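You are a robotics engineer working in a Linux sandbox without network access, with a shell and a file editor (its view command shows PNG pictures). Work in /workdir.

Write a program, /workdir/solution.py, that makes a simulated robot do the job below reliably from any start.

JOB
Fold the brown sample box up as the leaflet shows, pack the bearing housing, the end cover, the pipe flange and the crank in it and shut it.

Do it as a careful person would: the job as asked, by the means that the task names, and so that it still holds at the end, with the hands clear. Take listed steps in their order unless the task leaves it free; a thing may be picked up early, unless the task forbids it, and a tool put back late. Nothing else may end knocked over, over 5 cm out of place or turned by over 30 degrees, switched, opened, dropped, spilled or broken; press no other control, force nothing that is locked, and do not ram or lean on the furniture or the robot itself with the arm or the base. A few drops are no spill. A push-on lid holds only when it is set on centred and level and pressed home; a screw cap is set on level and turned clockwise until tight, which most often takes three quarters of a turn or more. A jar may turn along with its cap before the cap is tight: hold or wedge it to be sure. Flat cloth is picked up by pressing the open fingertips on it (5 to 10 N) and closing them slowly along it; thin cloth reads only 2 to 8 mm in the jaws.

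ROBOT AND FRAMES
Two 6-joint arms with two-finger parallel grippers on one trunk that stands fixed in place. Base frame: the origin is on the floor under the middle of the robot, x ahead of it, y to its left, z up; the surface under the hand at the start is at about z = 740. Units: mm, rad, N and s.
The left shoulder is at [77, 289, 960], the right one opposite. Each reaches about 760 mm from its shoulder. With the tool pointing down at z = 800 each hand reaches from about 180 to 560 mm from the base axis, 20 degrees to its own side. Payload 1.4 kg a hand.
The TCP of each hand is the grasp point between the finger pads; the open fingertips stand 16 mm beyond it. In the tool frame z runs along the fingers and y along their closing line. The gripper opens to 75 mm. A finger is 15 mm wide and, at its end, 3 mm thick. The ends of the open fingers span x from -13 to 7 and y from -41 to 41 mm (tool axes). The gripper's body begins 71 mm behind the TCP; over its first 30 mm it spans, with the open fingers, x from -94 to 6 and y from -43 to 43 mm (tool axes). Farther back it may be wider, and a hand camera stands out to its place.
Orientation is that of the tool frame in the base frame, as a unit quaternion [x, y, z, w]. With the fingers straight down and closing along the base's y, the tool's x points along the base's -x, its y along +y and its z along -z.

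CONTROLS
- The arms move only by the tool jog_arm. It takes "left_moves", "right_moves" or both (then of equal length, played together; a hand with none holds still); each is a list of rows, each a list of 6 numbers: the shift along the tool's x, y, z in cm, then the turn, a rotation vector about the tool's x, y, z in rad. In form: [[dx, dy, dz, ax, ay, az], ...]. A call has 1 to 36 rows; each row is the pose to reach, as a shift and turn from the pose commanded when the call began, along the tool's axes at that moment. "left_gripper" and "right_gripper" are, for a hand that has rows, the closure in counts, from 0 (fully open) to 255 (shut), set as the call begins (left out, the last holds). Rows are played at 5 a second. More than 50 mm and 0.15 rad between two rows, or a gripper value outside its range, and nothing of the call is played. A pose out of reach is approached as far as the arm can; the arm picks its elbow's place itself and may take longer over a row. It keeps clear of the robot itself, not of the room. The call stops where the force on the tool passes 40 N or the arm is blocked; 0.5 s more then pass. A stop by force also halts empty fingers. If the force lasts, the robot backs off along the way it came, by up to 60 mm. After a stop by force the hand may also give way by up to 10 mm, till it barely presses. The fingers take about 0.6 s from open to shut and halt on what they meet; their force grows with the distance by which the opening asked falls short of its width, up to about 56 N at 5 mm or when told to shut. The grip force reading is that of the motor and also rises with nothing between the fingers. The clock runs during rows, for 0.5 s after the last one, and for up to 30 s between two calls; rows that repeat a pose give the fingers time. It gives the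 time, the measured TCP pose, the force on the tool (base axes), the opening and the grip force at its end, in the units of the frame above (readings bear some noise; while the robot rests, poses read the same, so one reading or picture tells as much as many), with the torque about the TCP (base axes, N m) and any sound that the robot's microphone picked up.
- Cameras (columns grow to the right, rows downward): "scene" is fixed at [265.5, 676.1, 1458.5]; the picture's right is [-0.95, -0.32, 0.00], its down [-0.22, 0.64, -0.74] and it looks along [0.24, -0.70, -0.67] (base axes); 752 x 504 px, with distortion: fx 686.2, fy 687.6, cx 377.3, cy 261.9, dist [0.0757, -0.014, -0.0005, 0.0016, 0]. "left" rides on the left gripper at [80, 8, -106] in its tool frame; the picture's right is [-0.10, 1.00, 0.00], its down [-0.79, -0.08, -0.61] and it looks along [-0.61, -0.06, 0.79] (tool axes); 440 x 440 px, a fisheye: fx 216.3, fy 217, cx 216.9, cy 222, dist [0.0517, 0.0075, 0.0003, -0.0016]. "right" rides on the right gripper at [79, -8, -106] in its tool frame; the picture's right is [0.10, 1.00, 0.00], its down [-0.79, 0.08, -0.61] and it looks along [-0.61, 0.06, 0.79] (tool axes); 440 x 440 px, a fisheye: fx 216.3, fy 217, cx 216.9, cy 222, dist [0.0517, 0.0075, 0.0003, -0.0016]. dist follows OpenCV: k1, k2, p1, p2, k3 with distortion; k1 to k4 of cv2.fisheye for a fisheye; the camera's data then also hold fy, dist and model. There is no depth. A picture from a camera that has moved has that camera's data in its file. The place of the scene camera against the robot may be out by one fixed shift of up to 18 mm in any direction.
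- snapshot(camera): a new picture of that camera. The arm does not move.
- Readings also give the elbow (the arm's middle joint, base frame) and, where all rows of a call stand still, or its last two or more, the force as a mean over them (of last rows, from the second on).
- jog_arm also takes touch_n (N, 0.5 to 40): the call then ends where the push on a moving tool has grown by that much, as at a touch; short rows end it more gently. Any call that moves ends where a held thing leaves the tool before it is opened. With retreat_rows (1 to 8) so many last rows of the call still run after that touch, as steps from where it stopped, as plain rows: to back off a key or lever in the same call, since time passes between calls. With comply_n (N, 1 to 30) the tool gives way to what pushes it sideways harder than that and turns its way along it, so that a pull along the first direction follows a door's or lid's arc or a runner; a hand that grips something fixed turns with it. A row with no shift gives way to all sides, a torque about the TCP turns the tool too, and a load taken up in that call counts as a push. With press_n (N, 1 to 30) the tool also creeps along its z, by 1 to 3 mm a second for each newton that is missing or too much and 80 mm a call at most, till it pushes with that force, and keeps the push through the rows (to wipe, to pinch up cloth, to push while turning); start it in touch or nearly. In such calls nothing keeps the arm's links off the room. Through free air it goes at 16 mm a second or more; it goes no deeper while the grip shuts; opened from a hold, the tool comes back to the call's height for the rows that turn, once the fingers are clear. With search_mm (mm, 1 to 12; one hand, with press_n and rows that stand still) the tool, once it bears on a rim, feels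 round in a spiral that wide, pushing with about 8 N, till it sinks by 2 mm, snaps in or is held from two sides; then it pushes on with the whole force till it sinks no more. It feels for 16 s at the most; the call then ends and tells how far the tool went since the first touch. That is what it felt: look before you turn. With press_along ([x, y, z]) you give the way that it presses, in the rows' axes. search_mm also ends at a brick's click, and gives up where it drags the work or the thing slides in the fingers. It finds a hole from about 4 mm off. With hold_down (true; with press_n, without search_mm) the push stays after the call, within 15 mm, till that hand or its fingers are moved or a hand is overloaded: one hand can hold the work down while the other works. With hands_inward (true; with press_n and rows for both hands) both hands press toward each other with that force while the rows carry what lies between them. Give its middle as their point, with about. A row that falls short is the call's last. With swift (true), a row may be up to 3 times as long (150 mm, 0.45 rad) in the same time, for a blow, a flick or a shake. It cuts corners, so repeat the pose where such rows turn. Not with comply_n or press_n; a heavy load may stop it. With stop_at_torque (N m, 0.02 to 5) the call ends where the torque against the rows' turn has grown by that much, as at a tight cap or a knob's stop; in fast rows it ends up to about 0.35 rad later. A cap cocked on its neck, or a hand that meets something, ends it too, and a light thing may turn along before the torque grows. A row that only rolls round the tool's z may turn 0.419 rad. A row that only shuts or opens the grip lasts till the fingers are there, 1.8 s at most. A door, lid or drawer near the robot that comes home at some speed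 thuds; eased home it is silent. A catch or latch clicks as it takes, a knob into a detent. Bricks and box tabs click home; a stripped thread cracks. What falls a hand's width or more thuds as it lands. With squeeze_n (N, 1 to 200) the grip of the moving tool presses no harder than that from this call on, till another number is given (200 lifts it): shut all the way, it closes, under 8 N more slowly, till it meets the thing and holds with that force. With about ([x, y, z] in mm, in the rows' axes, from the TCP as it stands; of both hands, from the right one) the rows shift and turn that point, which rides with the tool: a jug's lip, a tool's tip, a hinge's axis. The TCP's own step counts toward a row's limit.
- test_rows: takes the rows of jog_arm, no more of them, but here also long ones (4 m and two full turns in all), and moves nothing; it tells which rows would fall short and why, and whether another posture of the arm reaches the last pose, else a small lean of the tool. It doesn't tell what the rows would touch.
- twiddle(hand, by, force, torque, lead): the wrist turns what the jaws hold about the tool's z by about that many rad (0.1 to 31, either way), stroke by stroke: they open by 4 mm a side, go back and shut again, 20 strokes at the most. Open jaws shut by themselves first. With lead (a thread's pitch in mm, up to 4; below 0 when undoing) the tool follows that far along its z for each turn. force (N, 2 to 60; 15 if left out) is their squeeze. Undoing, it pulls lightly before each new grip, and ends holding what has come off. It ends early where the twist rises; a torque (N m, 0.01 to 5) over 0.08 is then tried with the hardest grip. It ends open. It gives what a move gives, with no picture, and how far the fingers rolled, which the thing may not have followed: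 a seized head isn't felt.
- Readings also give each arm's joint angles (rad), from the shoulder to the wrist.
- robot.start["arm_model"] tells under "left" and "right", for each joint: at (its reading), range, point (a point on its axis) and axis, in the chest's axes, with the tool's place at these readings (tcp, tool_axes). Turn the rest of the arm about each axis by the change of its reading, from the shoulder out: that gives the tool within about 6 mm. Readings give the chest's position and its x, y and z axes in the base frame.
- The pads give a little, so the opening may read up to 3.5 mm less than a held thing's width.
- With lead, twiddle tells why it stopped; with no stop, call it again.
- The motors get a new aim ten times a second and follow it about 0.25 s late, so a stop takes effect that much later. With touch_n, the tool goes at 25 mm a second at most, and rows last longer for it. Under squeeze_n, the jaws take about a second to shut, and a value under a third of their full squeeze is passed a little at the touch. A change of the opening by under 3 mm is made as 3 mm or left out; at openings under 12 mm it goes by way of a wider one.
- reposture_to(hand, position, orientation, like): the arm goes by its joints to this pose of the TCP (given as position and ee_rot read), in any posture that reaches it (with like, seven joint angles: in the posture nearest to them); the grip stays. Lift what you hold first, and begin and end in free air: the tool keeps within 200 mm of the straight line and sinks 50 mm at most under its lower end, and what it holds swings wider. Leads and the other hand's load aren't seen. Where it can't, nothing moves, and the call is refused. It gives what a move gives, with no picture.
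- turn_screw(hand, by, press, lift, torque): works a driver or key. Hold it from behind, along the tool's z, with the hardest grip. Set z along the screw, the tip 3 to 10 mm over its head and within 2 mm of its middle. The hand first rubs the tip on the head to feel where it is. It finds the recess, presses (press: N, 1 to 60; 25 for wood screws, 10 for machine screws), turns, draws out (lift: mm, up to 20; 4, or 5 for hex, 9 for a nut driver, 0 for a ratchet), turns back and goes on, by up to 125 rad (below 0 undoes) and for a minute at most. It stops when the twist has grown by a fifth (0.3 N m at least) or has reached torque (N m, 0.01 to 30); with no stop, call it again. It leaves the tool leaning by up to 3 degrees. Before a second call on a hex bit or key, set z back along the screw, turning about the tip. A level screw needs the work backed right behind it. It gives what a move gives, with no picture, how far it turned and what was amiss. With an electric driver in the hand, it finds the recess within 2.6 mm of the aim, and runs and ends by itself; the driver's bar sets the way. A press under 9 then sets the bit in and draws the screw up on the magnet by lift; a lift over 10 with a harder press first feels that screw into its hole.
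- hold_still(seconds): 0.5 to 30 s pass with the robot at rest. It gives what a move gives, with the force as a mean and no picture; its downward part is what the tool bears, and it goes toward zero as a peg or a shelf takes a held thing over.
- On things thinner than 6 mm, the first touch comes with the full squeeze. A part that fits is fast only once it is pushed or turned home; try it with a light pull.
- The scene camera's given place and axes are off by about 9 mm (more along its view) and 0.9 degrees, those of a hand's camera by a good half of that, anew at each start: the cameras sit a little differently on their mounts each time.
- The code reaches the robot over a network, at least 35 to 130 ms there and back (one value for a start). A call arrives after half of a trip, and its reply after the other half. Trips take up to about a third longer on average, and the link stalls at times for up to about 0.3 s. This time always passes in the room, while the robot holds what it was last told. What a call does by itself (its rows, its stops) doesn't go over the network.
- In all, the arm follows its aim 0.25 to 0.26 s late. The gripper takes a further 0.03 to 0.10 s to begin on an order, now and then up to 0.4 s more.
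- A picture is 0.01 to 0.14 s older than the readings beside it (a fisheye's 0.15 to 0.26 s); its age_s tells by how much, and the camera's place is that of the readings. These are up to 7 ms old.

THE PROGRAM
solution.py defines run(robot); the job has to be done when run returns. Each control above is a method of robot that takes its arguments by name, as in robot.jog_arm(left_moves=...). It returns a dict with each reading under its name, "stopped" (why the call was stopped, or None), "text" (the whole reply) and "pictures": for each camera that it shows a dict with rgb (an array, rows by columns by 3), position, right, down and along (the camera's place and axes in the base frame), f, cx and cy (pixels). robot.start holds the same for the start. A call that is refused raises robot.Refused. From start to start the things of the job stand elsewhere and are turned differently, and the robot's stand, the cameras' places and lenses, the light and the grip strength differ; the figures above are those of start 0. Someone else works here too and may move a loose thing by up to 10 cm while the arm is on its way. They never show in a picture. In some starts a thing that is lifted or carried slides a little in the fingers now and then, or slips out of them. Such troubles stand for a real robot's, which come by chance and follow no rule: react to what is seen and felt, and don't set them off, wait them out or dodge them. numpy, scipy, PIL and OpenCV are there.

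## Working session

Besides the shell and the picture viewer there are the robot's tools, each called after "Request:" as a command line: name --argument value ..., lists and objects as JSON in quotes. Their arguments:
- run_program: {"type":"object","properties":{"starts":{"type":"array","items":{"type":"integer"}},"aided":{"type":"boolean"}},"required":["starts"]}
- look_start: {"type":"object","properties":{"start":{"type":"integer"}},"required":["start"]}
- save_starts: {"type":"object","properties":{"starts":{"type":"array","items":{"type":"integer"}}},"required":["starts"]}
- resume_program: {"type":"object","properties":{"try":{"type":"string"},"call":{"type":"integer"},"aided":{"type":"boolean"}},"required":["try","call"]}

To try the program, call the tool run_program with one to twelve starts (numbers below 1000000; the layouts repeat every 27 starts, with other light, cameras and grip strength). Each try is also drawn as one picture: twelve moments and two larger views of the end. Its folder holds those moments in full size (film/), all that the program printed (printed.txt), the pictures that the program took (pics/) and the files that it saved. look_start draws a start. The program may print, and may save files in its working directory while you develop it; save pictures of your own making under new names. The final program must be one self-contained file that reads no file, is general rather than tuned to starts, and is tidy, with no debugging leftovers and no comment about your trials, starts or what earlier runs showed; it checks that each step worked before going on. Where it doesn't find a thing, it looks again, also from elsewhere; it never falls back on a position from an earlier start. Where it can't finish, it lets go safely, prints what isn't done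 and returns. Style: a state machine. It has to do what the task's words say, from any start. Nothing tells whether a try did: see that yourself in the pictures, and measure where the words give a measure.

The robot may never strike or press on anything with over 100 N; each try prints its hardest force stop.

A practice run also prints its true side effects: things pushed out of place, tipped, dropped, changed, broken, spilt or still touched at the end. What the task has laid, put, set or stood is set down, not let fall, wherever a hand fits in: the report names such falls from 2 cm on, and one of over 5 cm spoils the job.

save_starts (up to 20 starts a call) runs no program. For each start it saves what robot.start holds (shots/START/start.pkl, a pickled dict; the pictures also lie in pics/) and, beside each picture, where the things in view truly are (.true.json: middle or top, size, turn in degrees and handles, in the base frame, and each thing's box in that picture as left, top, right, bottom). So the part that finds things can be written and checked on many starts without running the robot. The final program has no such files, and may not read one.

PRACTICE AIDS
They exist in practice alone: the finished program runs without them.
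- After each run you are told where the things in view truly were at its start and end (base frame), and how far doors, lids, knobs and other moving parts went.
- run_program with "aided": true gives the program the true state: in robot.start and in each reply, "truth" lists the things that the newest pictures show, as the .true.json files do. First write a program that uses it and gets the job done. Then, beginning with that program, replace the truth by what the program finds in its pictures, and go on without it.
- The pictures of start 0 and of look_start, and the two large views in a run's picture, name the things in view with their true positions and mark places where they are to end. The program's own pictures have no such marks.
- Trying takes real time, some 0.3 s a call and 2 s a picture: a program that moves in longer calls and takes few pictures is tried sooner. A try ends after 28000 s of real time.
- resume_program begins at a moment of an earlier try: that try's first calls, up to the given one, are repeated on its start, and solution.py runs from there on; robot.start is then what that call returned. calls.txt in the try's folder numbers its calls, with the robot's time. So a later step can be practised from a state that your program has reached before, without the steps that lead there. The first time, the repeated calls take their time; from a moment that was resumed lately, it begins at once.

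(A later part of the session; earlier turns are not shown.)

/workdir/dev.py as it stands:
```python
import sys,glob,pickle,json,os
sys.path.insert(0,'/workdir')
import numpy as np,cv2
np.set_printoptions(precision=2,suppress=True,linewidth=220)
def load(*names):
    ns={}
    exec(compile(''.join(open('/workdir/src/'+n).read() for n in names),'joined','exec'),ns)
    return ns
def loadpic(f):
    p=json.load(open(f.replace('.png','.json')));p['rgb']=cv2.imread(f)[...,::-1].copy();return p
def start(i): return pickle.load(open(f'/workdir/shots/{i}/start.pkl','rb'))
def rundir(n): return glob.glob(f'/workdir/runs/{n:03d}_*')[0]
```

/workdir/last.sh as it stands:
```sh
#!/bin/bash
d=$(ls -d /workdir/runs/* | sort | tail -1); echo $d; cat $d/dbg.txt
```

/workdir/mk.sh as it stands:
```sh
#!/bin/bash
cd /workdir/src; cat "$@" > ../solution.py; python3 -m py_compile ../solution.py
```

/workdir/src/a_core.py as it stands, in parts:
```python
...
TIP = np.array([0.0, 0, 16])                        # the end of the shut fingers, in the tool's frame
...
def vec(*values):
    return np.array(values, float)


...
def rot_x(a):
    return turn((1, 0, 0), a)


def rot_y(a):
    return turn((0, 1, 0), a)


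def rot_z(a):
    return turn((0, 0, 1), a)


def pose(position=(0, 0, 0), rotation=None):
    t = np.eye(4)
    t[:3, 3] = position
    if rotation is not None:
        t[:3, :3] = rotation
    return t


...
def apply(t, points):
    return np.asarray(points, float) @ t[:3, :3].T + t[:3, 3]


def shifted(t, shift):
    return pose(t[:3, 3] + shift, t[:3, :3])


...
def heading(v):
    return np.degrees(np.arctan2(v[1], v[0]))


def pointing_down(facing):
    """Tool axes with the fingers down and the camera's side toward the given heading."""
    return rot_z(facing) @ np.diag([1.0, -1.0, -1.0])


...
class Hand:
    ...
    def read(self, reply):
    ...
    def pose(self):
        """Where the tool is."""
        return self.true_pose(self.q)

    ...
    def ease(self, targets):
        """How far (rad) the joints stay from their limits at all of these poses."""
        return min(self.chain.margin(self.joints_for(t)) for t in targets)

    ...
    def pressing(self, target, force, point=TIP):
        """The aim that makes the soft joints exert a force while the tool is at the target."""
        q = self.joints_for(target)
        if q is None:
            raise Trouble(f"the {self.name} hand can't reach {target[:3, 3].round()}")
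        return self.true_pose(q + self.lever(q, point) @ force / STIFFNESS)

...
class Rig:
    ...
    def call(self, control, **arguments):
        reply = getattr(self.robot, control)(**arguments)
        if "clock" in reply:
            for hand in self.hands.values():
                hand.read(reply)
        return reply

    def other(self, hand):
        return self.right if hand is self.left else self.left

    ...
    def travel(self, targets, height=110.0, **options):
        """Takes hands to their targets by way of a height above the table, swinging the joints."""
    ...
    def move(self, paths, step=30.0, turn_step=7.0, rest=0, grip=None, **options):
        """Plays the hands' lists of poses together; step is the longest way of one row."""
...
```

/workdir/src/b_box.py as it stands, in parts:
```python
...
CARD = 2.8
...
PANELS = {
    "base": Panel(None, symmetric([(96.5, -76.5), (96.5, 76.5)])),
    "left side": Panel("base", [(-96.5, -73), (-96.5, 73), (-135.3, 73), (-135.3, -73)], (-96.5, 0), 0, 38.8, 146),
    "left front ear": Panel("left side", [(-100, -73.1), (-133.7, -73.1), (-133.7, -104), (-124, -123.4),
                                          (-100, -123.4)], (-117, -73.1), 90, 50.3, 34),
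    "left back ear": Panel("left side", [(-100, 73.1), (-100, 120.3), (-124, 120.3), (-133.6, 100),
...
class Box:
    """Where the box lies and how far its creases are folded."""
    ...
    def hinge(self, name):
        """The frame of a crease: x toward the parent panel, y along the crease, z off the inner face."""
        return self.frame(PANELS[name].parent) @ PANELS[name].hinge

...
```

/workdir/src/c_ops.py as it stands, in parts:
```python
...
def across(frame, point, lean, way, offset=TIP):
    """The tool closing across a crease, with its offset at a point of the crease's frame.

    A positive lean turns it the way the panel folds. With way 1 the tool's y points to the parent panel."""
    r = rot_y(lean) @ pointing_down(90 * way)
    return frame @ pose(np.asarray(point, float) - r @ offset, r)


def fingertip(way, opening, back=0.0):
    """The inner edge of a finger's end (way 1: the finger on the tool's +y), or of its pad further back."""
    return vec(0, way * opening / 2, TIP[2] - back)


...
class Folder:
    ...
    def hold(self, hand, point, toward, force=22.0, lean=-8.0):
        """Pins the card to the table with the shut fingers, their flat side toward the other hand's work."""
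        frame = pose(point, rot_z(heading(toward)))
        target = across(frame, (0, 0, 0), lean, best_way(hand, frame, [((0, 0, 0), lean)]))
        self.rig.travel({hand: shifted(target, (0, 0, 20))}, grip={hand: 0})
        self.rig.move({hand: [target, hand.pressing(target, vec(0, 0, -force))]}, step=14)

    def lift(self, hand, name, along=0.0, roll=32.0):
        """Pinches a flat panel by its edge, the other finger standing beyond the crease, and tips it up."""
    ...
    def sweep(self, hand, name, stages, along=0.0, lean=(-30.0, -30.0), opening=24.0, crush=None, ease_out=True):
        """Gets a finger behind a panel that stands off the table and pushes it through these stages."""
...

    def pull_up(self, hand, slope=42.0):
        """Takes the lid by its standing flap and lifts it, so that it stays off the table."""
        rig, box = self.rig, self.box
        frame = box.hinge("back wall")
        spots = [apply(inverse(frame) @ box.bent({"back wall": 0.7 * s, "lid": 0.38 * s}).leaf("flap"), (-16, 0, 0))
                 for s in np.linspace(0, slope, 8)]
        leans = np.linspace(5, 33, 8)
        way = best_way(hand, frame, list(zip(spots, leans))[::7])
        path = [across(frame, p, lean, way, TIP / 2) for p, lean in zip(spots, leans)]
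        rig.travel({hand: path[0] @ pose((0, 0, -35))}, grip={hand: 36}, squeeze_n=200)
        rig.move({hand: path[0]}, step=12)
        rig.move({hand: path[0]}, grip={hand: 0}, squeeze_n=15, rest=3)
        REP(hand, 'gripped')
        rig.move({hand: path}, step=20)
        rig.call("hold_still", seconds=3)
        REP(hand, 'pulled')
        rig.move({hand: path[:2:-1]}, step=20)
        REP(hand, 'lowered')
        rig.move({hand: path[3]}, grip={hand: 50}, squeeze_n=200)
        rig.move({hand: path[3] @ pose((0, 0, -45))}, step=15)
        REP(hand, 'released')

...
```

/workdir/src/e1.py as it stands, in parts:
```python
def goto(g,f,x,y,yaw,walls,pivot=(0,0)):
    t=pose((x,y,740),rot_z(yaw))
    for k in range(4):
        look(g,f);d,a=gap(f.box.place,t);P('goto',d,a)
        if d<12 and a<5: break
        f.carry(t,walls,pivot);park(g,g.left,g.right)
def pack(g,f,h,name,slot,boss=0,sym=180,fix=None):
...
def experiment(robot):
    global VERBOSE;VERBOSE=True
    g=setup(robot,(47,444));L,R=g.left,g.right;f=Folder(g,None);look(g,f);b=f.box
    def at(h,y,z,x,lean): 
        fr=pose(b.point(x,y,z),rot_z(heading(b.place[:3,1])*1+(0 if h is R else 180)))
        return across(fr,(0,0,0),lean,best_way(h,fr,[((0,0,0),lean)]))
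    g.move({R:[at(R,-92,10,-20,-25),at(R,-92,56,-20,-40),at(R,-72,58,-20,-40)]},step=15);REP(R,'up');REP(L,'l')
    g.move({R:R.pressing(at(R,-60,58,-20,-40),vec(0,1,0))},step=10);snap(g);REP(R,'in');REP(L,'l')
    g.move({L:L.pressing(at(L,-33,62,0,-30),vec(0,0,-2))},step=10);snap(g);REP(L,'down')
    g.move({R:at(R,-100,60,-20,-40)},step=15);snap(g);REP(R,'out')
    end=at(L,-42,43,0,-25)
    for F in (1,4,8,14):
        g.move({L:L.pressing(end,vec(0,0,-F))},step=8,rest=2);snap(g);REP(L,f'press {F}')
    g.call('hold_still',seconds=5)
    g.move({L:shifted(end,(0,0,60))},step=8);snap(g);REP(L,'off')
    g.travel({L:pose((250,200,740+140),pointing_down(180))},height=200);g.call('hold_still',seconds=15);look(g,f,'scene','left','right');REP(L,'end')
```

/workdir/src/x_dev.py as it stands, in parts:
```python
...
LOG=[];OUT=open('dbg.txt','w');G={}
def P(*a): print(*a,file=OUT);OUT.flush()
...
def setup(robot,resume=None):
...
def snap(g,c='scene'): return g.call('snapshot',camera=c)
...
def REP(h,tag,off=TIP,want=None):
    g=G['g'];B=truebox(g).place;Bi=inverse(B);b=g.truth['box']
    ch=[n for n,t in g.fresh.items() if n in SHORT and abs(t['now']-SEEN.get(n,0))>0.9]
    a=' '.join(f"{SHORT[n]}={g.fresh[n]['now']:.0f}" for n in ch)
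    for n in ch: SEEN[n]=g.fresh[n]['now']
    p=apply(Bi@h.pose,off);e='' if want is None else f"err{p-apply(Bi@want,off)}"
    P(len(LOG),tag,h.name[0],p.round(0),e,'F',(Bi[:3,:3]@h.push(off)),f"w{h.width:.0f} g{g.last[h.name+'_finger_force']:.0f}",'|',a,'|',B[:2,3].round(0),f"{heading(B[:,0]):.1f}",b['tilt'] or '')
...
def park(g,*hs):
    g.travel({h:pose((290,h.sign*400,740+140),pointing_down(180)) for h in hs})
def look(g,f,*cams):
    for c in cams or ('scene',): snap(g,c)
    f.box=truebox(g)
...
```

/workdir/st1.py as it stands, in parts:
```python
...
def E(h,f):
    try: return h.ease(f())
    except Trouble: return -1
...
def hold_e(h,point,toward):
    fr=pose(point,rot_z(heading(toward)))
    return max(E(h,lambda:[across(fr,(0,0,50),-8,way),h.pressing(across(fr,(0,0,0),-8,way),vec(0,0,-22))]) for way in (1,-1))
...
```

Request:
resume_program --try "047_start3" --call 444 --aided true

```text
start 3: the program ran to its end; ended at 841 s after 24 calls; force stops 0; side effects: none; picture: runs/048_start3/film.png
truly, at the start (base frame, mm): brown sample box middle [411.0, -25.0, 741.0], turned -83.0 degrees; bearing housing middle [277.0, 190.0, 751.0], turned -87.0 degrees; brown sample box inside top [413.0, -25.0, 743.0], turned -83.0 degrees; end cover middle [433.0, 278.0, 751.0], turned 3.0 degrees; pipe flange middle [459.0, -294.0, 752.0], turned -11.0 degrees; crank middle [296.0, -242.0, 751.0], turned 163.0 degrees; brown sample box right front ear middle [330.0, -153.0, 741.0], turned to 0.0 degrees (shut 90.0, open 0.0); brown sample box wall top middle [293.0, -40.0, 741.0], turned to 0.0 degrees (shut 90.0, open 0.0); brown sample box inner wall middle [271.0, -43.0, 741.0], turned to 0.0 degrees (shut 90.0, open 0.0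); brown sample box front wall middle [316.0, -38.0, 741.0], turned to -0.0 degrees (shut 90.0, open 0.0); brown sample box right side middle [426.0, -140.0, 741.0], turned to 0.0 degrees (shut 90.0, open 0.0); brown sample box left front ear middle [299.0, 77.0, 741.0], turned to 0.0 degrees (shut 90.0, open 0.0); brown sample box left side middle [396.0, 90.0, 741.0], turned to 0.0 degrees (shut 90.0, open 0.0); brown sample box right back ear middle [521.0, -127.0, 741.0], turned to 0.0 degrees (shut 90.0, open 0.0); brown sample box back wall middle [507.0, -12.0, 741.0], turned to -0.0 degrees (shut 90.0, open 0.0); brown sample box left back ear middle [491.0, 102.0, 741.0], turned to 0.0 degrees (shut 90.0, open 0.0)
truly, at the end (base frame, mm): brown sample box middle [379.0, -64.0, 741.0], turned -2.0 degrees; bearing housing middle [425.0, -38.0, 754.0], turned -111.0 degrees; brown sample box inside top [379.0, -62.0, 743.0], turned -2.0 degrees; end cover middle [340.0, -34.0, 754.0], turned -2.0 degrees; pipe flange middle [420.0, -95.0, 755.0], turned -2.0 degrees; crank middle [335.0, -89.0, 754.0], turned -2.0 degrees; brown sample box wall top middle [376.0, -137.0, 781.0], turned to 82.0 degrees (shut 90.0, open 0.0); brown sample box front wall middle [376.0, -140.0, 761.0], turned to 89.3 degrees (shut 90.0, open 0.0); brown sample box inner wall middle [376.0, -133.0, 762.0], turned to 96.9 degrees (shut 90.0, open 0.0); brown sample box left side middle [282.0, -60.0, 761.0], turned to 89.7 degrees (shut 90.0, open 0.0); brown sample box right side middle [475.0, -67.0, 761.0], turned to 89.4 degrees (shut 90.0, open 0.0); brown sample box lid flap middle [380.0, -16.0, 902.0], turned to 102.2 degrees (shut 90.0, open 0.0); brown sample box left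 lid wing middle [292.0, 6.0, 839.0], turned to 102.1 degrees (shut 90.0, open 0.0); brown sample box lid middle [381.0, 17.0, 841.0], turned to 55.2 degrees (shut 90.0, open 0.0); brown sample box left back ear middle [307.0, 13.0, 761.0], turned to 88.6 degrees (shut 90.0, open 0.0); brown sample box back wall middle [382.0, 25.0, 757.0], turned to 51.2 degrees (shut 90.0, open 0.0)
truly, parts that move: brown sample box right front ear turns from 90 (shut) to 0 (open) degrees: 0 at the start, 0 to 0 on the way, 0 at the end; brown sample box wall top turns from 90 (shut) to 0 (open) degrees: 0 at the start, 0 to 82 on the way, 82 at the end; brown sample box inner wall turns from 90 (shut) to 0 (open) degrees: 0 at the start, 0 to 96.9 on the way, 96.9 at the end; brown sample box front wall turns from 90 (shut) to 0 (open) degrees: -0 at the start, -0 to 89.3 on the way, 89.3 at the end; brown sample box right side turns from 90 (shut) to 0 (open) degrees: 0 at the start, 0 to 89.4 on the way, 89.4 at the end; brown sample box left front ear turns from 90 (shut) to 0 (open) degrees: 0 at the start, 0 to 0 on the way, 0 at the end; brown sample box left side turns from 90 (shut) to 0 (open) degrees: 0 at the start, 0 to 89.7 on the way, 89.7 at the end; brown sample box right back ear turns from 90 (shut) to 0 (open) degrees: 0 at the start, 0 to 83.5 on the way, 83.5 at the end
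```

```bash
cd /workdir; ./last.sh
```

```text
/workdir/runs/048_start3
446 up r [-21. -73.  54.]  F [-0.3 -0.6  1.1] w0 g40 | FL=91 T=82 L=70 F=89 I=97 LW=102 RW=99 B=91 LS=90 RS=88 | [378. -60.] -1.3 
446 l l [ -2. -27.  79.]  F [ 0.4 -0.6 -0.9] w0 g36 |  | [378. -60.] -1.3 
448 in r [-21. -63.  54.]  F [-0.4  0.9  0.8] w0 g40 | FL=103 | [378. -60.] -1.3 
448 l l [ -2. -27.  79.]  F [ 0.4 -0.6 -0.9] w0 g36 |  | [378. -60.] -1.3 
450 down l [ -2. -29.  72.]  F [ 0.6 -1.8 -5. ] w0 g35 | FL=115 L=74 LB=90 | [380. -66.] -1.8 
452 out r [-25. -94.  55.]  F [-0.1 -1.6  2.5] w0 g40 | L=75 FL=102 | [380. -66.] -1.8 
454 press 1 l [ -3. -36.  44.]  F [ 0.3 -0.5 -1.7] w0 g35 | L=89 | [380. -66.] -1.8 
456 press 4 l [ -2. -36.  37.]  F [ 0.1  0.4 -2.5] w0 g35 | L=92 RS=89 | [380. -66.] -1.8 
458 press 8 l [ -2. -35.  36.]  F [-0.   0.7 -5.9] w0 g36 |  | [380. -66.] -1.8 
460 press 14 l [ -3. -35.  34.]  F [ -0.    0.8 -11.5] w0 g35 |  | [380. -66.] -1.8 
463 off l [ -2. -39.  96.]  F [0.4 0.8 1.7] w0 g35 | L=73 B=84 | [379. -64.] -2.0 
468 end l [-135.  255.  124.]  F [ 0.   0.8 -0.1] w0 g35 | L=55 LB=89 B=51 | [379. -64.] -2.0 
```

```bash
cd /workdir
python3 - <<'E'
s=open('src/e1.py').read()
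i=s.index("    g.move({R:[at(R,-92,10");j=s.index("    for F in (1,4")
s=s[:i]+'''    for y,z in ((-16,78),(-16,70),(-19,60),(-24,50)):
        g.move({L:L.pressing(at(L,y,z,0,-30),vec(0,0,-1.5))},step=10);snap(g);REP(L,'down')
    end=at(L,-40,43,0,-25)
'''+s[j:]
s=s.replace("g.move({L:L.pressing(end,vec(0,0,-F))}","g.move({L:L.pressing(end,vec(0,-F/3,-F))}")
open('src/e1.py','w').write(s)
E
./mk.sh a_core.py b_box.py c_ops.py x_dev.py e1.py
```

```text
(no output)
```

Request:
resume_program --try "047_start3" --call 444 --aided true

```text
start 3: the program ran to its end; ended at 838 s after 25 calls; force stops 0; side effects: none; picture: runs/049_start3/film.png
truly, at the start (base frame, mm): brown sample box middle [411.0, -25.0, 741.0], turned -83.0 degrees; bearing housing middle [277.0, 190.0, 751.0], turned -87.0 degrees; brown sample box inside top [413.0, -25.0, 743.0], turned -83.0 degrees; end cover middle [433.0, 278.0, 751.0], turned 3.0 degrees; pipe flange middle [459.0, -294.0, 752.0], turned -11.0 degrees; crank middle [296.0, -242.0, 751.0], turned 163.0 degrees; brown sample box right front ear middle [330.0, -153.0, 741.0], turned to 0.0 degrees (shut 90.0, open 0.0); brown sample box wall top middle [293.0, -40.0, 741.0], turned to 0.0 degrees (shut 90.0, open 0.0); brown sample box inner wall middle [271.0, -43.0, 741.0], turned to 0.0 degrees (shut 90.0, open 0.0); brown sample box front wall middle [316.0, -38.0, 741.0], turned to -0.0 degrees (shut 90.0, open 0.0); brown sample box right side middle [426.0, -140.0, 741.0], turned to 0.0 degrees (shut 90.0, open 0.0); brown sample box left front ear middle [299.0, 77.0, 741.0], turned to 0.0 degrees (shut 90.0, open 0.0); brown sample box left side middle [396.0, 90.0, 741.0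], turned to 0.0 degrees (shut 90.0, open 0.0); brown sample box right back ear middle [521.0, -127.0, 741.0], turned to 0.0 degrees (shut 90.0, open 0.0); brown sample box back wall middle [507.0, -12.0, 741.0], turned to -0.0 degrees (shut 90.0, open 0.0); brown sample box left back ear middle [491.0, 102.0, 741.0], turned to 0.0 degrees (shut 90.0, open 0.0)
truly, at the end (base frame, mm): brown sample box middle [379.0, -60.0, 741.0], turned -1.0 degrees; bearing housing middle [425.0, -35.0, 754.0], turned -111.0 degrees; brown sample box inside top [379.0, -58.0, 743.0], turned -1.0 degrees; end cover middle [340.0, -31.0, 754.0], turned -2.0 degrees; pipe flange middle [420.0, -92.0, 755.0], turned -1.0 degrees; crank middle [335.0, -86.0, 754.0], turned -1.0 degrees; brown sample box front wall middle [377.0, -137.0, 761.0], turned to 89.2 degrees (shut 90.0, open 0.0); brown sample box inner wall middle [377.0, -130.0, 762.0], turned to 95.1 degrees (shut 90.0, open 0.0); brown sample box wall top middle [377.0, -134.0, 781.0], turned to 83.8 degrees (shut 90.0, open 0.0); brown sample box left side middle [282.0, -58.0, 761.0], turned to 89.7 degrees (shut 90.0, open 0.0); brown sample box right side middle [476.0, -63.0, 761.0], turned to 88.4 degrees (shut 90.0, open 0.0); brown sample box left back ear middle [306.0, 15.0, 761.0], turned to 88.9 degrees (shut 90.0, open 0.0); brown sample box left lid wing middle [292.0, 29.0, 845.0], turned to 102.1 degrees (shut 90.0, open 0.0); brown sample box back wall middle [381.0, 30.0, 756.0], turned to 48.5 degrees (shut 90.0, open 0.0); brown sample box right back ear middle [455.0, 13.0, 761.0], turned to 84.8 degrees (shut 90.0, open 0.0); brown sample box lid middle [381.0, 41.0, 842.0], turned to 42.4 degrees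 (shut 90.0, open 0.0)
truly, parts that move: brown sample box right front ear turns from 90 (shut) to 0 (open) degrees: 0 at the start, 0 to 0 on the way, 0 at the end; brown sample box wall top turns from 90 (shut) to 0 (open) degrees: 0 at the start, 0 to 83.8 on the way, 83.8 at the end; brown sample box inner wall turns from 90 (shut) to 0 (open) degrees: 0 at the start, 0 to 96.9 on the way, 95.1 at the end; brown sample box front wall turns from 90 (shut) to 0 (open) degrees: -0 at the start, -0 to 89.3 on the way, 89.2 at the end; brown sample box right side turns from 90 (shut) to 0 (open) degrees: 0 at the start, 0 to 88.4 on the way, 88.4 at the end; brown sample box left front ear turns from 90 (shut) to 0 (open) degrees: 0 at the start, 0 to 0 on the way, 0 at the end; brown sample box left side turns from 90 (shut) to 0 (open) degrees: 0 at the start, 0 to 89.7 on the way, 89.7 at the end; brown sample box right back ear turns from 90 (shut) to 0 (open) degrees: 0 at the start, 0 to 84.8 on the way, 84.8 at the end
```

```bash
cd /workdir; ./last.sh
```

```text
/workdir/runs/049_start3
447 down l [  0. -22.  78.]  F [ 0.1  1.7 -0.8] w0 g36 | F=89 I=97 T=82 L=70 FL=91 LW=102 RW=99 B=91 LS=90 RS=88 | [378. -60.] -1.3 
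449 down l [  1. -21.  73.]  F [ 0.   0.9 -1.8] w0 g35 | L=72 | [378. -60.] -1.3 
451 down l [ -0. -24.  66.]  F [ 0.3 -0.1 -2.8] w0 g35 | L=76 | [378. -59.] -1.3 
453 down l [ -1. -24.  65.]  F [ 0.5 -2.9 -6.2] w0 g35 |  | [378. -60.] -1.2 
455 press 1 l [ -2. -26.  64.]  F [  0.9  -7.5 -10.9] w0 g35 |  | [378. -60.] -1.2 
457 press 4 l [ -2. -27.  64.]  F [  1.   -8.5 -13.5] w0 g35 |  | [378. -60.] -1.2 
459 press 8 l [ -2. -26.  62.]  F [  0.9  -9.5 -17. ] w0 g36 |  | [378. -60.] -1.2 
461 press 14 l [ -2. -26.  61.]  F [  0.7 -11.1 -22.5] w0 g35 | I=96 T=83 | [379. -60.] -1.2 
464 off l [ -1. -39.  96.]  F [0.5 0.  1.3] w0 g36 | I=95 L=67 B=89 | [379. -60.] -1.5 
469 end l [-133.  253.  124.]  F [0.1 0.8 0.3] w0 g35 | LB=89 B=48 RB=85 L=42 | [379. -60.] -1.5 
```

```bash
cd /workdir; cat runs/040_start3/dbg.txt | cut -c1-150 | head -70; sed -n '/^def experiment/,$p' runs/040_start3/solution.py; sed -n '/^def experiment/,$p' runs/042_start3/solution.py; cat st1.py
```

```text
goto 61.72679023488961 2.0522604280718006
carry left 13
180 carried l [-97.  -1.  28.]  F [-0.1  0.2 -0.6] w2 g22 | LS=90 LB=88 I=97 T=82 F=89 RB=79 RS=90 | [ 381. -105.] -1.0 
182 released l [-97.  -2.  51.]  F [-0.2 -0.2  1.2] w26 g0 |  | [ 381. -105.] -1.2 
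goto 1.3897802762853522 1.1498701961372075
189 pinched l [  2. 272.  -2.]  F [ -0.1   1.8 -20.4] w40 g14 |  | [ 382. -103.] -1.1 
191 rolled l [  2. 254.   3.]  F [  0.5   1.8 -15.4] w10 g0 | FL=10 | [ 382. -100.] -1.0 
193 lifted l [  1. 274.  41.]  F [ 0.2 -0.1  0.8] w52 g0 |  | [ 382. -101.] -0.7 
199 pinched l [  2. 272.  -2.]  F [ -0.1   2.  -20.3] w41 g11 |  | [382. -98.] -0.7 
201 rolled l [  1. 260.   2.]  F [  0.3   1.5 -15. ] w9 g0 | FL=21 | [ 383. -100.] -0.8 
203 lifted l [ -2. 280.  41.]  F [ 0.1 -0.2  0.9] w52 g0 |  | [ 383. -101.] -0.7 
209 pinched l [  1. 271.  -2.]  F [  0.1   2.  -20.3] w39 g14 |  | [383. -99.] -0.7 
211 rolled l [  0. 269.   7.]  F [  0.4   1.2 -16.3] w26 g15 | FL=58 | [ 383. -105.] -0.7 
213 lifted l [ -2. 281.  42.]  F [ 0.2 -0.1  0.5] w50 g0 | FL=31 | [ 383. -105.] -1.1 
223 crush 17 l [ -1. 239.   5.]  F [-0.5 -2.5 -9.5] w24 g0 | FL=172 | [ 383. -106.] -0.9 
224 crush 20 l [ -1. 238.   4.]  F [ -0.1  -6.4 -17.7] w24 g0 |  | [ 383. -106.] -0.9 
225 crush 23 l [ -1. 239.   3.]  F [ -0.1  -7.9 -21.3] w24 g0 |  | [ 383. -106.] -0.9 
226 peak [158.] l [ -2. 238.   3.]  F [  0.   -7.7 -21. ] w24 g0 |  | [ 383. -106.] -1.1 
227 swept l [ -2. 263.  64.]  F [0.1 0.8 1.3] w24 g0 | FL=102 | [ 383. -106.] -1.1 
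goto 188.7253361795913 90.57499299491803
carry right 7
235 carried r [-97.  -2.  25.]  F [-0.1 -0.1 -0. ] w3 g22 |  | [491. -94.] 44.6 
237 released r [-97.  -3.  50.]  F [-0.1  0.4  1.8] w26 g0 |  | [491. -93.] 44.8 
goto 101.15662137162045 45.37415531087861
carry right 11
243 carried r [-96.  27.  27.]  F [-0.1  0.  -0.4] w2 g22 |  | [531. -19.] 81.4 
245 released r [-98.  29.  50.]  F [ 0.2 -0.3  1.3] w26 g0 |  | [531. -19.] 81.4 
goto 19.374883528558183 8.611502384579948
carry right 6
251 carried r [-96.  30.  25.]  F [ 0.3 -0.1 -0. ] w2 g22 |  | [533. -14.] 84.5 
253 released r [-96.  34.  45.]  F [ 0.2 -0.6  2.7] w26 g0 |  | [533. -14.] 84.5 
goto 14.15626391112094 5.480375832820915
carry right 1
259 carried r [-96.  29.  28.]  F [-0.1  0.6 -0.3] w2 g22 |  | [533. -14.] 84.5 
261 released r [-96.  30.  53.]  F [ 0.2 -0.3  0.7] w26 g0 |  | [533. -14.] 84.5 
267 pinched l [105. 197.  -2.]  F [  2.   -0.1 -20.3] w40 g14 |  | [533. -12.] 84.4 
269 rolled l [ 87. 198.   3.]  F [  2.2  -0.7 -15.7] w9 g0 | RW=11 | [533. -12.] 84.3 
271 lifted l [108. 198.  41.]  F [-0.1 -0.2  0.9] w50 g0 |  | [533. -12.] 84.3 
277 pinched l [104. 196.  -2.]  F [  2.1  -0.  -20.2] w40 g10 |  | [533. -10.] 84.2 
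279 rolled l [104. 197.   8.]  F [  1.1  -0.4 -16.4] w27 g8 | RW=44 | [535. -13.] 85.3 
281 lifted l [116. 198.  41.]  F [-0.1 -0.3  0.9] w50 g0 | RW=24 | [535. -14.] 85.2 
293 crush 17 l [ 74. 197.   8.]  F [-2.7  0.3 -9.6] w24 g0 | RW=163 | [535. -14.] 85.2 
294 crush 20 l [ 73. 198.   4.]  F [ -5.4   0.1 -15.9] w24 g0 | RW=172 | [535. -14.] 85.2 
295 crush 23 l [ 72. 198.   3.]  F [ -7.6   0.  -20.9] w24 g0 |  | [535. -14.] 85.2 
296 peak [158.] l [ 73. 198.   3.]  F [ -7.6   0.  -20.9] w24 g0 |  | [535. -14.] 85.3 
297 swept l [ 98. 199.  61.]  F [ 0.4 -0.3  1.3] w24 g0 | RW=102 | [535. -14.] 85.3 
306 pinched r [-105.  198.   -0.]  F [ -1.8  -0.3 -21.5] w40 g10 |  | [533. -17.] 85.8 
308 rolled r [-97. 199.   5.]  F [ -1.   -0.4 -16. ] w9 g0 | LW=14 | [536. -16.] 85.9 
310 lifted r [-113.  199.   39.]  F [ 0.  -0.1  2. ] w50 g0 |  | [536. -16.] 85.2 
316 pinched r [-105.  198.   -1.]  F [ -1.9  -0.2 -21.1] w40 g8 |  | [536. -17.] 85.5 
318 rolled r [-103.  199.    9.]  F [ -1.3  -0.4 -17.1] w27 g8 | LW=51 | [538. -15.] 84.7 
320 lifted r [-115.  197.   40.]  F [-0.1  0.1  1.8] w50 g0 | LW=27 | [538. -15.] 84.3 
332 crush 17 r [-72. 196.   5.]  F [ 1.1  0.3 -8. ] w24 g0 | LW=172 | [537. -14.] 84.4 
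333 crush 20 r [-72. 196.   4.]  F [  6.5  -0.  -18.1] w24 g0 |  | [537. -14.] 84.4 
334 crush 23 r [-72. 196.   4.]  F [  8.2  -0.1 -21.7] w24 g0 |  | [537. -14.] 84.4 
335 peak [158.] r [-72. 196.   4.]  F [  8.2  -0.1 -21.8] w24 g0 |  | [537. -14.] 84.4 
336 swept r [-99. 198.  59.]  F [-1.2  0.1  2.4] w24 g0 | LW=102 | [537. -14.] 84.3 
def experiment(robot):
    g=setup(robot,(30,171));L,R=g.left,g.right
    g.reposture(L,shifted(L.pose,(0,0,40)));f=Folder(g,None);park(g,L,R);look(g,f,'scene','left')
    W=('left side','right side','front wall')
    goto(g,f,380,-105,0,W)
    n='flap'
    for k in range(3):
        ok=f.lift(L,n);look(g,f)
        if ok: break
    f.hold(R,f.box.point(0,138,CARD),f.box.place[:3,1])
    f.sweep(L,n,[{n:138}],crush=158,ease_out=False)
    park(g,L,R);look(g,f,'scene','left')
    goto(g,f,530,0,90,W,(0,187))
    for h,n in ((L,'right wing'),(R,'left wing')):
        o=g.other(h)
        for k in range(3):
            ok=f.lift(h,n);look(g,f)
            if ok: break
        f.hold(o,f.box.point(-68*h.sign,190,CARD),f.box.place[:3,0]*h.sign)
        f.sweep(h,n,[{n:138}],crush=158,ease_out=False)
        park(g,L,R);look(g,f,'scene','left','right')
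def experiment(robot):
    g=setup(robot,(41,383));L,R=g.left,g.right;f=Folder(g,None)
    L.sent,L.sent_q=L.reading.copy(),L.q.copy()
    g.call('hold_still',seconds=4);REP(L,'peak')
    g.move({L:[shifted(L.aim,(0,60,-2)),shifted(L.aim,(0,90,40))]},step=15)
    g.travel({h:pose((290,h.sign*400,740+140),pointing_down(180)) for h in (L,R)},height=200);look(g,f,'scene','left','right');REP(L,'raised')
    pack(g,f,L,'bearing housing',(42,28));pack(g,f,L,'end cover',(-42,28),sym=90)
    g.travel({L:pose((290,400,740+140),pointing_down(180))},height=200);look(g,f)
    pack(g,f,R,'pipe flange',(42,-28));pack(g,f,R,'crank',(-42,-28),-15)
    park(g,R);look(g,f,'scene','left','right');P('packed',len(LOG))
    path,fi=f.push_lid(L,[(88,18),(90,90)],lean=(-30,-12),along=25)
    for F in (4,8,14):
        g.move({L:L.pressing(path[-1],vec(0,0,-F),fi)},step=8,rest=2);snap(g);REP(L,f'press {F}',fi)
    g.call('hold_still',seconds=5)
    g.move({L:shifted(path[-1],(0,0,60))},step=8);snap(g);REP(L,'off')
    g.travel({L:pose((290,400,740+140),pointing_down(180))},height=200);g.call('hold_still',seconds=5);look(g,f,'scene','left','right');REP(L,'end')
from dev import *
ns=load('a_core.py','b_box.py','c_ops.py');globals().update({k:v for k,v in ns.items() if not k.startswith('__')})
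st=start(3);H={n:Hand(n,st) for n in SIDES};L,R=H['left'],H['right']
def E(h,f):
    try: return h.ease(f())
    except Trouble: return -1
def lift_e(h,box,name,along=0):
    fr=box.hinge(name);w=PANELS[name].width
    def ps(way):
        f=fingertip(way,w)
        return [h.pressing(across(fr,(4,along,1.4),l,way,f),vec(0,0,-21),f) for l in (-4,32)]+[across(fr,(4,along,60),0,way,f)]
    return max(E(h,lambda:ps(way)) for way in (1,-1))
def sweep_e(h,box,name,along=0,lean=-30,w=None):
    fr=box.hinge(name);w=w or PANELS[name].width
    def ps(way):
        f=fingertip(-way,24)
        return [across(fr,(-w-10,along,30),lean,way,f),across(fr,(-w-10,along,0),lean,way,f),h.pressing(across(fr,(0,along,w-8),lean,way,f),fr[:3,0]*6,f),h.pressing(across(fr,(22,along,8),lean,way,f),vec(0,0,-12),f)]
    return max(E(h,lambda:ps(way)) for way in (1,-1))
def hold_e(h,point,toward):
    fr=pose(point,rot_z(heading(toward)))
    return max(E(h,lambda:[across(fr,(0,0,50),-8,way),h.pressing(across(fr,(0,0,0),-8,way),vec(0,0,-22))]) for way in (1,-1))
def op(h,box,name,hp,along=0,lean=-30):
    o=R if h is L else L
    return min(lift_e(h,box,name,along),sweep_e(h,box,name,along,lean),hold_e(o,box.point(*hp,CARD),-box.hinge(name)[:3,0]))
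if __name__=='__main__':
  for yaw in (20,35,50,65):
    print('yaw',yaw,'rows lid y; cols lid x 340,370,400; LW(r) RW(l) flap(l)')
    for Y in (90,50,10,-30):
        row=[]
        for X in (340,370,400):
            r=rot_z(yaw);box=Box(pose(vec(X,Y,740)-r@vec(0,187,0),r))
            row.append(''.join(f'{100*e:5.0f}' for e in (op(R,box,'left wing',(68,190)),op(L,box,'right wing',(-68,190)),op(L,box,'flap',(0,138)))))
        print(f'{Y:5d}',' | '.join(row))
```

```bash
cd /workdir; python3 - <<'E'
s=open('src/c_ops.py').read()
i=s.index("    def pull_up")
s=s[:i]+'''    def raise_lid(self, hand, name):
        """Takes the lid by a wing and swings it upright, so that the back wall stays raised."""
        rig, box = self.rig, self.box
        slopes = np.arange(box.angles["back wall"], 91, 6)
        bent = [box.bent({"back wall": s, "lid": s / 12, name: 90}) for s in slopes]
        spots = [apply(b.frame(name), (np.sign(PANELS[name].hinge[0, 3]) * 108, 215, CARD / 2)) for b in bent]
        r = pointing_down(heading(box.place[:, 1]))
        path = [pose(p - r @ (TIP - (3, 0, 6)), r) for p in spots]
        first = shifted(path[0], -8 * box.hinge(name)[:3, 0])
        rig.travel({hand: shifted(first, (0, 0, 35))}, grip={hand: 46}, squeeze_n=200)
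        rig.move({hand: first}, step=12)
        rig.move({hand: path[0]}, grip={hand: 0}, squeeze_n=14, rest=3)
        REP(hand, 'gripped')
        for i in range(0,len(path),4):
            rig.move({hand: path[i:i+4]}, step=20)
            REP(hand, 'pulled')
        rig.call("hold_still", seconds=3)
        down = path[:len(path) // 2 - 1:-1]
        rig.move({hand: down}, step=20)
        REP(hand, 'lowered')
        last = shifted(down[-1], -8 * box.hinge(name)[:3, 0])
        rig.move({hand: last}, grip={hand: 36}, squeeze_n=200)
        rig.move({hand: last @ pose((20, 0, -20)) @ pose((-40, 0, -30))}, step=15)
        REP(hand, 'released')

    def shut(self):
        """Presses both wings in and leads the lid down between the hands."""
        rig, box = self.rig, self.box
        begin = vec(box.angles["back wall"], box.angles["lid"])
        keys = np.array([begin, (90, max(begin[1], 10)), (90, 76)])
        slopes = keys.sum(1)
        names = dict(zip((rig.left, rig.right), ("right wing", "left wing")))

        def contact(hand, slope, fold=90.0, force=0.0, away=0.0):
            name = names[hand]
            back, lid = (np.interp(slope, slopes, k) for k in keys.T)
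            bent = box.bent({"back wall": back, "lid": lid, name: fold})
            inward = box.place[:3, 0] * -hand.sign
            point = apply(bent.frame(name), (hand.sign * 109, 218, 0)) - away * inward
            frame = pose(point, rot_z(heading(inward) - 5 * hand.sign))
            finger = fingertip(-hand.sign, 6) - (3, 0, 0)
            target = across(frame, (0, 0, 0), -20, -hand.sign, finger)
            return hand.pressing(target, force * inward - vec(0, 0, 0.15 * force), finger)

        rig.travel({h: shifted(contact(h, slopes[0], 45, away=14), (0, 0, 30)) for h in names}, grip=dict.fromkeys(names, 0), height=160)
        rig.move({h: [contact(h, slopes[0], 45, away=14), contact(h, slopes[0], 55, 1), contact(h, slopes[0], 90, 7)] for h in names}, step=10, rest=2)
        for h in names: REP(h, 'pinched')
        steps = np.linspace(slopes[0], slopes[-1], 25)[1:]
        for i in range(0, 24, 3):
            rig.move({h: [contact(h, s, 90, 7) for s in steps[i:i + 3]] for h in names}, step=12)
            snap(rig)
            for h in names: REP(h, f'slope {steps[i+2]:.0f}')
        rig.move({h: [contact(h, slopes[-1], away=6), shifted(contact(h, slopes[-1], away=15), (0, 0, 60))] for h in names}, step=15)
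        snap(rig)
        REP(h, 'let go')
'''
open('src/c_ops.py','w').write(s)
s=open('src/e1.py').read()
i=s.index('def experiment')
s=s[:i]+'''def experiment(robot):
    g=setup(robot,(40,253));L,R=g.left,g.right;f=Folder(g,None);park(g,L,R);look(g,f)
    for h,n in ((L,'right wing'),(R,'left wing')):
        o=g.other(h)
        for k in range(3):
            ok=f.lift(h,n);look(g,f)
            if ok: break
        f.hold(o,f.box.point(-68*h.sign,190,CARD),f.box.place[:3,0]*h.sign)
        f.sweep(h,n,[{n:84}])
        park(g,L,R);look(g,f,'scene','left','right')
    goto(g,f,440,0,90,('left side','right side'));look(g,f,'scene','left','right');P('at S4',len(LOG))
    f.hold(R,f.box.point(-60,-30,CARD),f.box.place[:3,:3]@vec(1,-0.8,0),12);REP(R,'hold')
    f.raise_lid(L,'right wing')
    g.travel({h:pose((290,h.sign*400,740+140),pointing_down(180)) for h in (L,R)},height=200);look(g,f,'scene','left','right');REP(L,'raised')
    pack(g,f,L,'bearing housing',(42,28),fix=150);pack(g,f,L,'end cover',(42,-28),sym=90)
    g.travel({L:pose((290,300,740+140),pointing_down(180))},height=200);look(g,f)
    pack(g,f,R,'pipe flange',(-42,-28));pack(g,f,R,'crank',(-42,28),-15)
    park(g,R);look(g,f,'scene','left','right');P('packed',len(LOG))
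    f.shut()
'''
open('src/e1.py','w').write(s)
E
./mk.sh a_core.py b_box.py c_ops.py x_dev.py e1.py
cat > st2.py <<'E'
from st1 import *
for xc in (410,440,470):
    box=Box(pose((xc,0,740),rot_z(90)));name='right wing'
    r=pointing_down(180)
    e=[]
    for s in (0,30,60,90):
        b=box.bent({"back wall": s, "lid": s / 12, name: 90});p=apply(b.frame(name),(108,215,1.4));e.append(L.ease([pose(p-r@(TIP-(3,0,6)),r)]))
    e2=[]
    for B_,L_ in ((45,0),(90,10),(90,45),(90,76)):
        b=box.bent({"back wall": B_, "lid": L_, name: 90});p=apply(b.frame(name),(109,218,0));inward=-box.place[:3,0]
        fr=pose(p,rot_z(heading(inward)-5));t=across(fr,(0,0,0),-20,-1,fingertip(-1,6)-(3,0,0));e2.append(L.ease([L.pressing(t,7*inward)]))
    print(xc,np.round(e,2),np.round(e2,2),heading(t[:,0]),hold_e(R,box.point(-60,-30,CARD),box.place[:3,:3]@vec(1,-.8,0)),[round(L.ease([pose(box.point(42,y,z),pointing_down(150))]),2) for y in (28,-28) for z in (28,90)])
E
python3 st2.py
```

```text
410 [0.71 0.79 0.56 0.44] [0.82 0.68 0.69 0.79] 175.0 0.7541719818668603 [0.66, 0.48, 0.47, 0.28]
440 [0.8  0.76 0.53 0.38] [0.93 0.61 0.59 0.68] 175.0 0.6646685870203334 [0.57, 0.39, 0.28, -1.0]
470 [0.9  0.73 0.49 0.3 ] [0.9  0.53 0.47 0.54] 175.0 0.5513810407001483 [0.45, 0.26, -1.0, -1.0]
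```

```bash
cd /workdir; cat > st2.py <<'E'
from st1 import *
for xc in (500,535):
    box=Box(pose((xc,-10,740),rot_z(85)));name='right wing'
    r=pointing_down(175)
    e=[]
    for s in (0,30,60,90):
        b=box.bent({"back wall": s, "lid": s / 12, name: 90});p=apply(b.frame(name),(108,215,1.4));e.append([L.ease([pose(p-rot_y(l)@r@(TIP-(3,0,6)),rot_y(l)@r)]) for l in (0,-10,-20)])
    print(xc,np.round(e,2).tolist())
    for yb in (30,10,-10):
        row=[]
        for fa in (-110,-90):
          for ln in (0,12):
            r=rot_x(ln)@rot_y(-10)@pointing_down(fa);t=pose(box.point(-72,yb,3)-r@TIP,r)
            row.append(E(R,lambda:[R.pressing(t,vec(0,0,-10)),shifted(t,(0,0,65))]))
        print(yb,np.round(row,2))
E
python3 st2.py
```

```text
500 [[0.98, 0.87, 0.72], [0.68, 0.87, 0.92], [0.41, 0.63, 0.84], [0.12, 0.44, 0.72]]
30 [0.65 0.84 0.69 0.88]
10 [0.59 0.79 0.64 0.83]
-10 [0.53 0.73 0.58 0.78]
535 [[0.91, 1.0, 0.84], [0.62, 0.83, 1.03], [0.32, 0.57, 0.81], [-1.0, 0.31, 0.64]]
30 [0.54 0.74 0.59 0.79]
10 [0.46 0.67 0.52 0.73]
-10 [0.33 0.59 0.43 0.66]
```

```bash
cd /workdir; python3 - <<'E'
s=open('src/c_ops.py').read()
s=s.replace("slopes = np.arange(box.angles[\"back wall\"], 91, 6)","slopes = np.arange(box.angles[\"back wall\"], 86, 6)")
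s=s.replace("* 108, 215, CARD / 2))","* 110, 215, CARD / 2))")
s=s.replace("""        r = pointing_down(heading(box.place[:, 1]))
        path = [pose(p - r @ (TIP - (3, 0, 6)), r) for p in spots]
""","""        turns = [box.place[:3, :3] @ rot_x(s / 6) @ pointing_down(90) for s in slopes]
        path = [pose(p - r @ (TIP - (3, 0, 6)), r) for p, r in zip(spots, turns)]
        r = box.place[:3, :3] @ rot_y(-12 * hand.sign) @ rot_x(-8) @ pointing_down(90 + 90 * hand.sign)
        pin = pose(box.point(-70 * hand.sign, -10, CARD) - r @ TIP, r)
        other = rig.other(hand)
        rig.travel({other: shifted(pin, (0, 0, 50))}, grip={other: 0})
        rig.move({other: [pin, other.pressing(pin, vec(0, 0, -10))]}, step=14)
        REP(other, 'pinned')
""")
s=s.replace("rot_x(s / 6)","rot_x(-s / 6)")
s=s.replace("        rig.move({hand: last @ pose((20, 0, -20)) @ pose((-40, 0, -30))}, step=15)\n","        rig.move({hand: shifted(last, (0, 0, 45)), other: shifted(pin, (0, 0, 60))}, step=15)\n")
open('src/c_ops.py','w').write(s)
s=open('src/e1.py').read()
i=s.index("    goto(g,f,440");j=s.index("    pack(g,f,L,'bearing")
s=s[:i]+'''    P('wings done',len(LOG))
    f.raise_lid(L,'right wing')
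    g.travel({h:pose((290,h.sign*400,740+140),pointing_down(180)) for h in (L,R)},height=200);look(g,f,'scene','left','right');REP(L,'raised')
    goto(g,f,410,0,90,('left side','right side'));look(g,f,'scene','left','right');P('at S4',len(LOG))
'''+s[j:]
open('src/e1.py','w').write(s)
E
python3 -c "
from st1 import *
pl=rot_z(90)
print((pl@rot_x(-14)@pointing_down(90))[:,2], (pl@rot_y(-12)@rot_x(-8)@pointing_down(180)).T)"
./mk.sh a_core.py b_box.py c_ops.py x_dev.py e1.py
```

```text
[ 0.24 -0.   -0.97] [[-0.   -0.98 -0.21]
 [-0.99  0.03 -0.14]
 [ 0.14  0.21 -0.97]]
```

Request:
resume_program --try "040_start3" --call 253 --aided true

```text
start 3: the program ran to its end; ended at 763 s after 183 calls; force stops 0; side effects: none; picture: runs/050_start3/film.png
truly, at the start (base frame, mm): brown sample box middle [411.0, -25.0, 741.0], turned -83.0 degrees; bearing housing middle [277.0, 190.0, 751.0], turned -87.0 degrees; brown sample box inside top [413.0, -25.0, 743.0], turned -83.0 degrees; end cover middle [433.0, 278.0, 751.0], turned 3.0 degrees; pipe flange middle [459.0, -294.0, 752.0], turned -11.0 degrees; crank middle [296.0, -242.0, 751.0], turned 163.0 degrees; brown sample box right front ear middle [330.0, -153.0, 741.0], turned to 0.0 degrees (shut 90.0, open 0.0); brown sample box wall top middle [293.0, -40.0, 741.0], turned to 0.0 degrees (shut 90.0, open 0.0); brown sample box inner wall middle [271.0, -43.0, 741.0], turned to 0.0 degrees (shut 90.0, open 0.0); brown sample box front wall middle [316.0, -38.0, 741.0], turned to -0.0 degrees (shut 90.0, open 0.0); brown sample box right side middle [426.0, -140.0, 741.0], turned to 0.0 degrees (shut 90.0, open 0.0); brown sample box left front ear middle [299.0, 77.0,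 741.0], turned to 0.0 degrees (shut 90.0, open 0.0); brown sample box left side middle [396.0, 90.0, 741.0], turned to 0.0 degrees (shut 90.0, open 0.0); brown sample box right back ear middle [521.0, -127.0, 741.0], turned to 0.0 degrees (shut 90.0, open 0.0); brown sample box back wall middle [507.0, -12.0, 741.0], turned to -0.0 degrees (shut 90.0, open 0.0); brown sample box left back ear middle [491.0, 102.0, 741.0], turned to 0.0 degrees (shut 90.0, open 0.0)
truly, at the end (base frame, mm): brown sample box middle [644.0, -8.0, 741.0], turned 88.0 degrees; bearing housing middle [624.0, 39.0, 754.0], turned -58.0 degrees; brown sample box inside top [643.0, -8.0, 743.0], turned 88.0 degrees; end cover middle [689.0, 32.0, 754.0], turned 178.0 degrees; pipe flange middle [669.0, -49.0, 755.0], turned -92.0 degrees; crank middle [616.0, -46.0, 754.0], turned 89.0 degrees; brown sample box left lid wing middle [452.0, -101.0, 754.0], turned to 61.4 degrees (shut 90.0, open 0.0); brown sample box right lid wing middle [457.0, 98.0, 754.0], turned to 56.3 degrees (shut 90.0, open 0.0); brown sample box lid flap middle [389.0, -1.0, 757.0], turned to 102.1 degrees (shut 90.0, open 0.0); brown sample box lid middle [457.0, -3.0, 742.0], turned to 0.1 degrees (shut 90.0, open 0.0); brown sample box left back ear middle [568.0, -80.0, 761.0], turned to 88.0 degrees (shut 90.0, open 0.0); brown sample box right back ear middle [569.0, 69.0, 761.0], turned to 78.8 degrees (shut 90.0, open 0.0); brown sample box back wall middle [548.0, -5.0, 741.0], turned to 0.0 degrees (shut 90.0, open 0.0); brown sample box left side middle [642.0, -104.0, 761.0], turned to 90.3 degrees (shut 90.0, open 0.0); brown sample box right side middle [647.0, 89.0, 761.0], turned to 89.9 degrees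 (shut 90.0, open 0.0); brown sample box wall top middle [718.0, -10.0, 781.0], turned to 82.0 degrees (shut 90.0, open 0.0)
truly, parts that move: brown sample box right front ear turns from 90 (shut) to 0 (open) degrees: 0 at the start, 0 to 0 on the way, 0 at the end; brown sample box wall top turns from 90 (shut) to 0 (open) degrees: 0 at the start, 0 to 82 on the way, 82 at the end; brown sample box inner wall turns from 90 (shut) to 0 (open) degrees: 0 at the start, 0 to 97 on the way, 96.9 at the end; brown sample box front wall turns from 90 (shut) to 0 (open) degrees: -0 at the start, -0 to 89.3 on the way, 89.3 at the end; brown sample box right side turns from 90 (shut) to 0 (open) degrees: 0 at the start, 0 to 90 on the way, 89.9 at the end; brown sample box left front ear turns from 90 (shut) to 0 (open) degrees: 0 at the start, 0 to 89.5 on the way, 89.5 at the end; brown sample box left side turns from 90 (shut) to 0 (open) degrees: 0 at the start, 0 to 90.4 on the way, 90.3 at the end; brown sample box right back ear turns from 90 (shut) to 0 (open) degrees: 0 at the start, 0 to 79.2 on the way, 78.8 at the end
```

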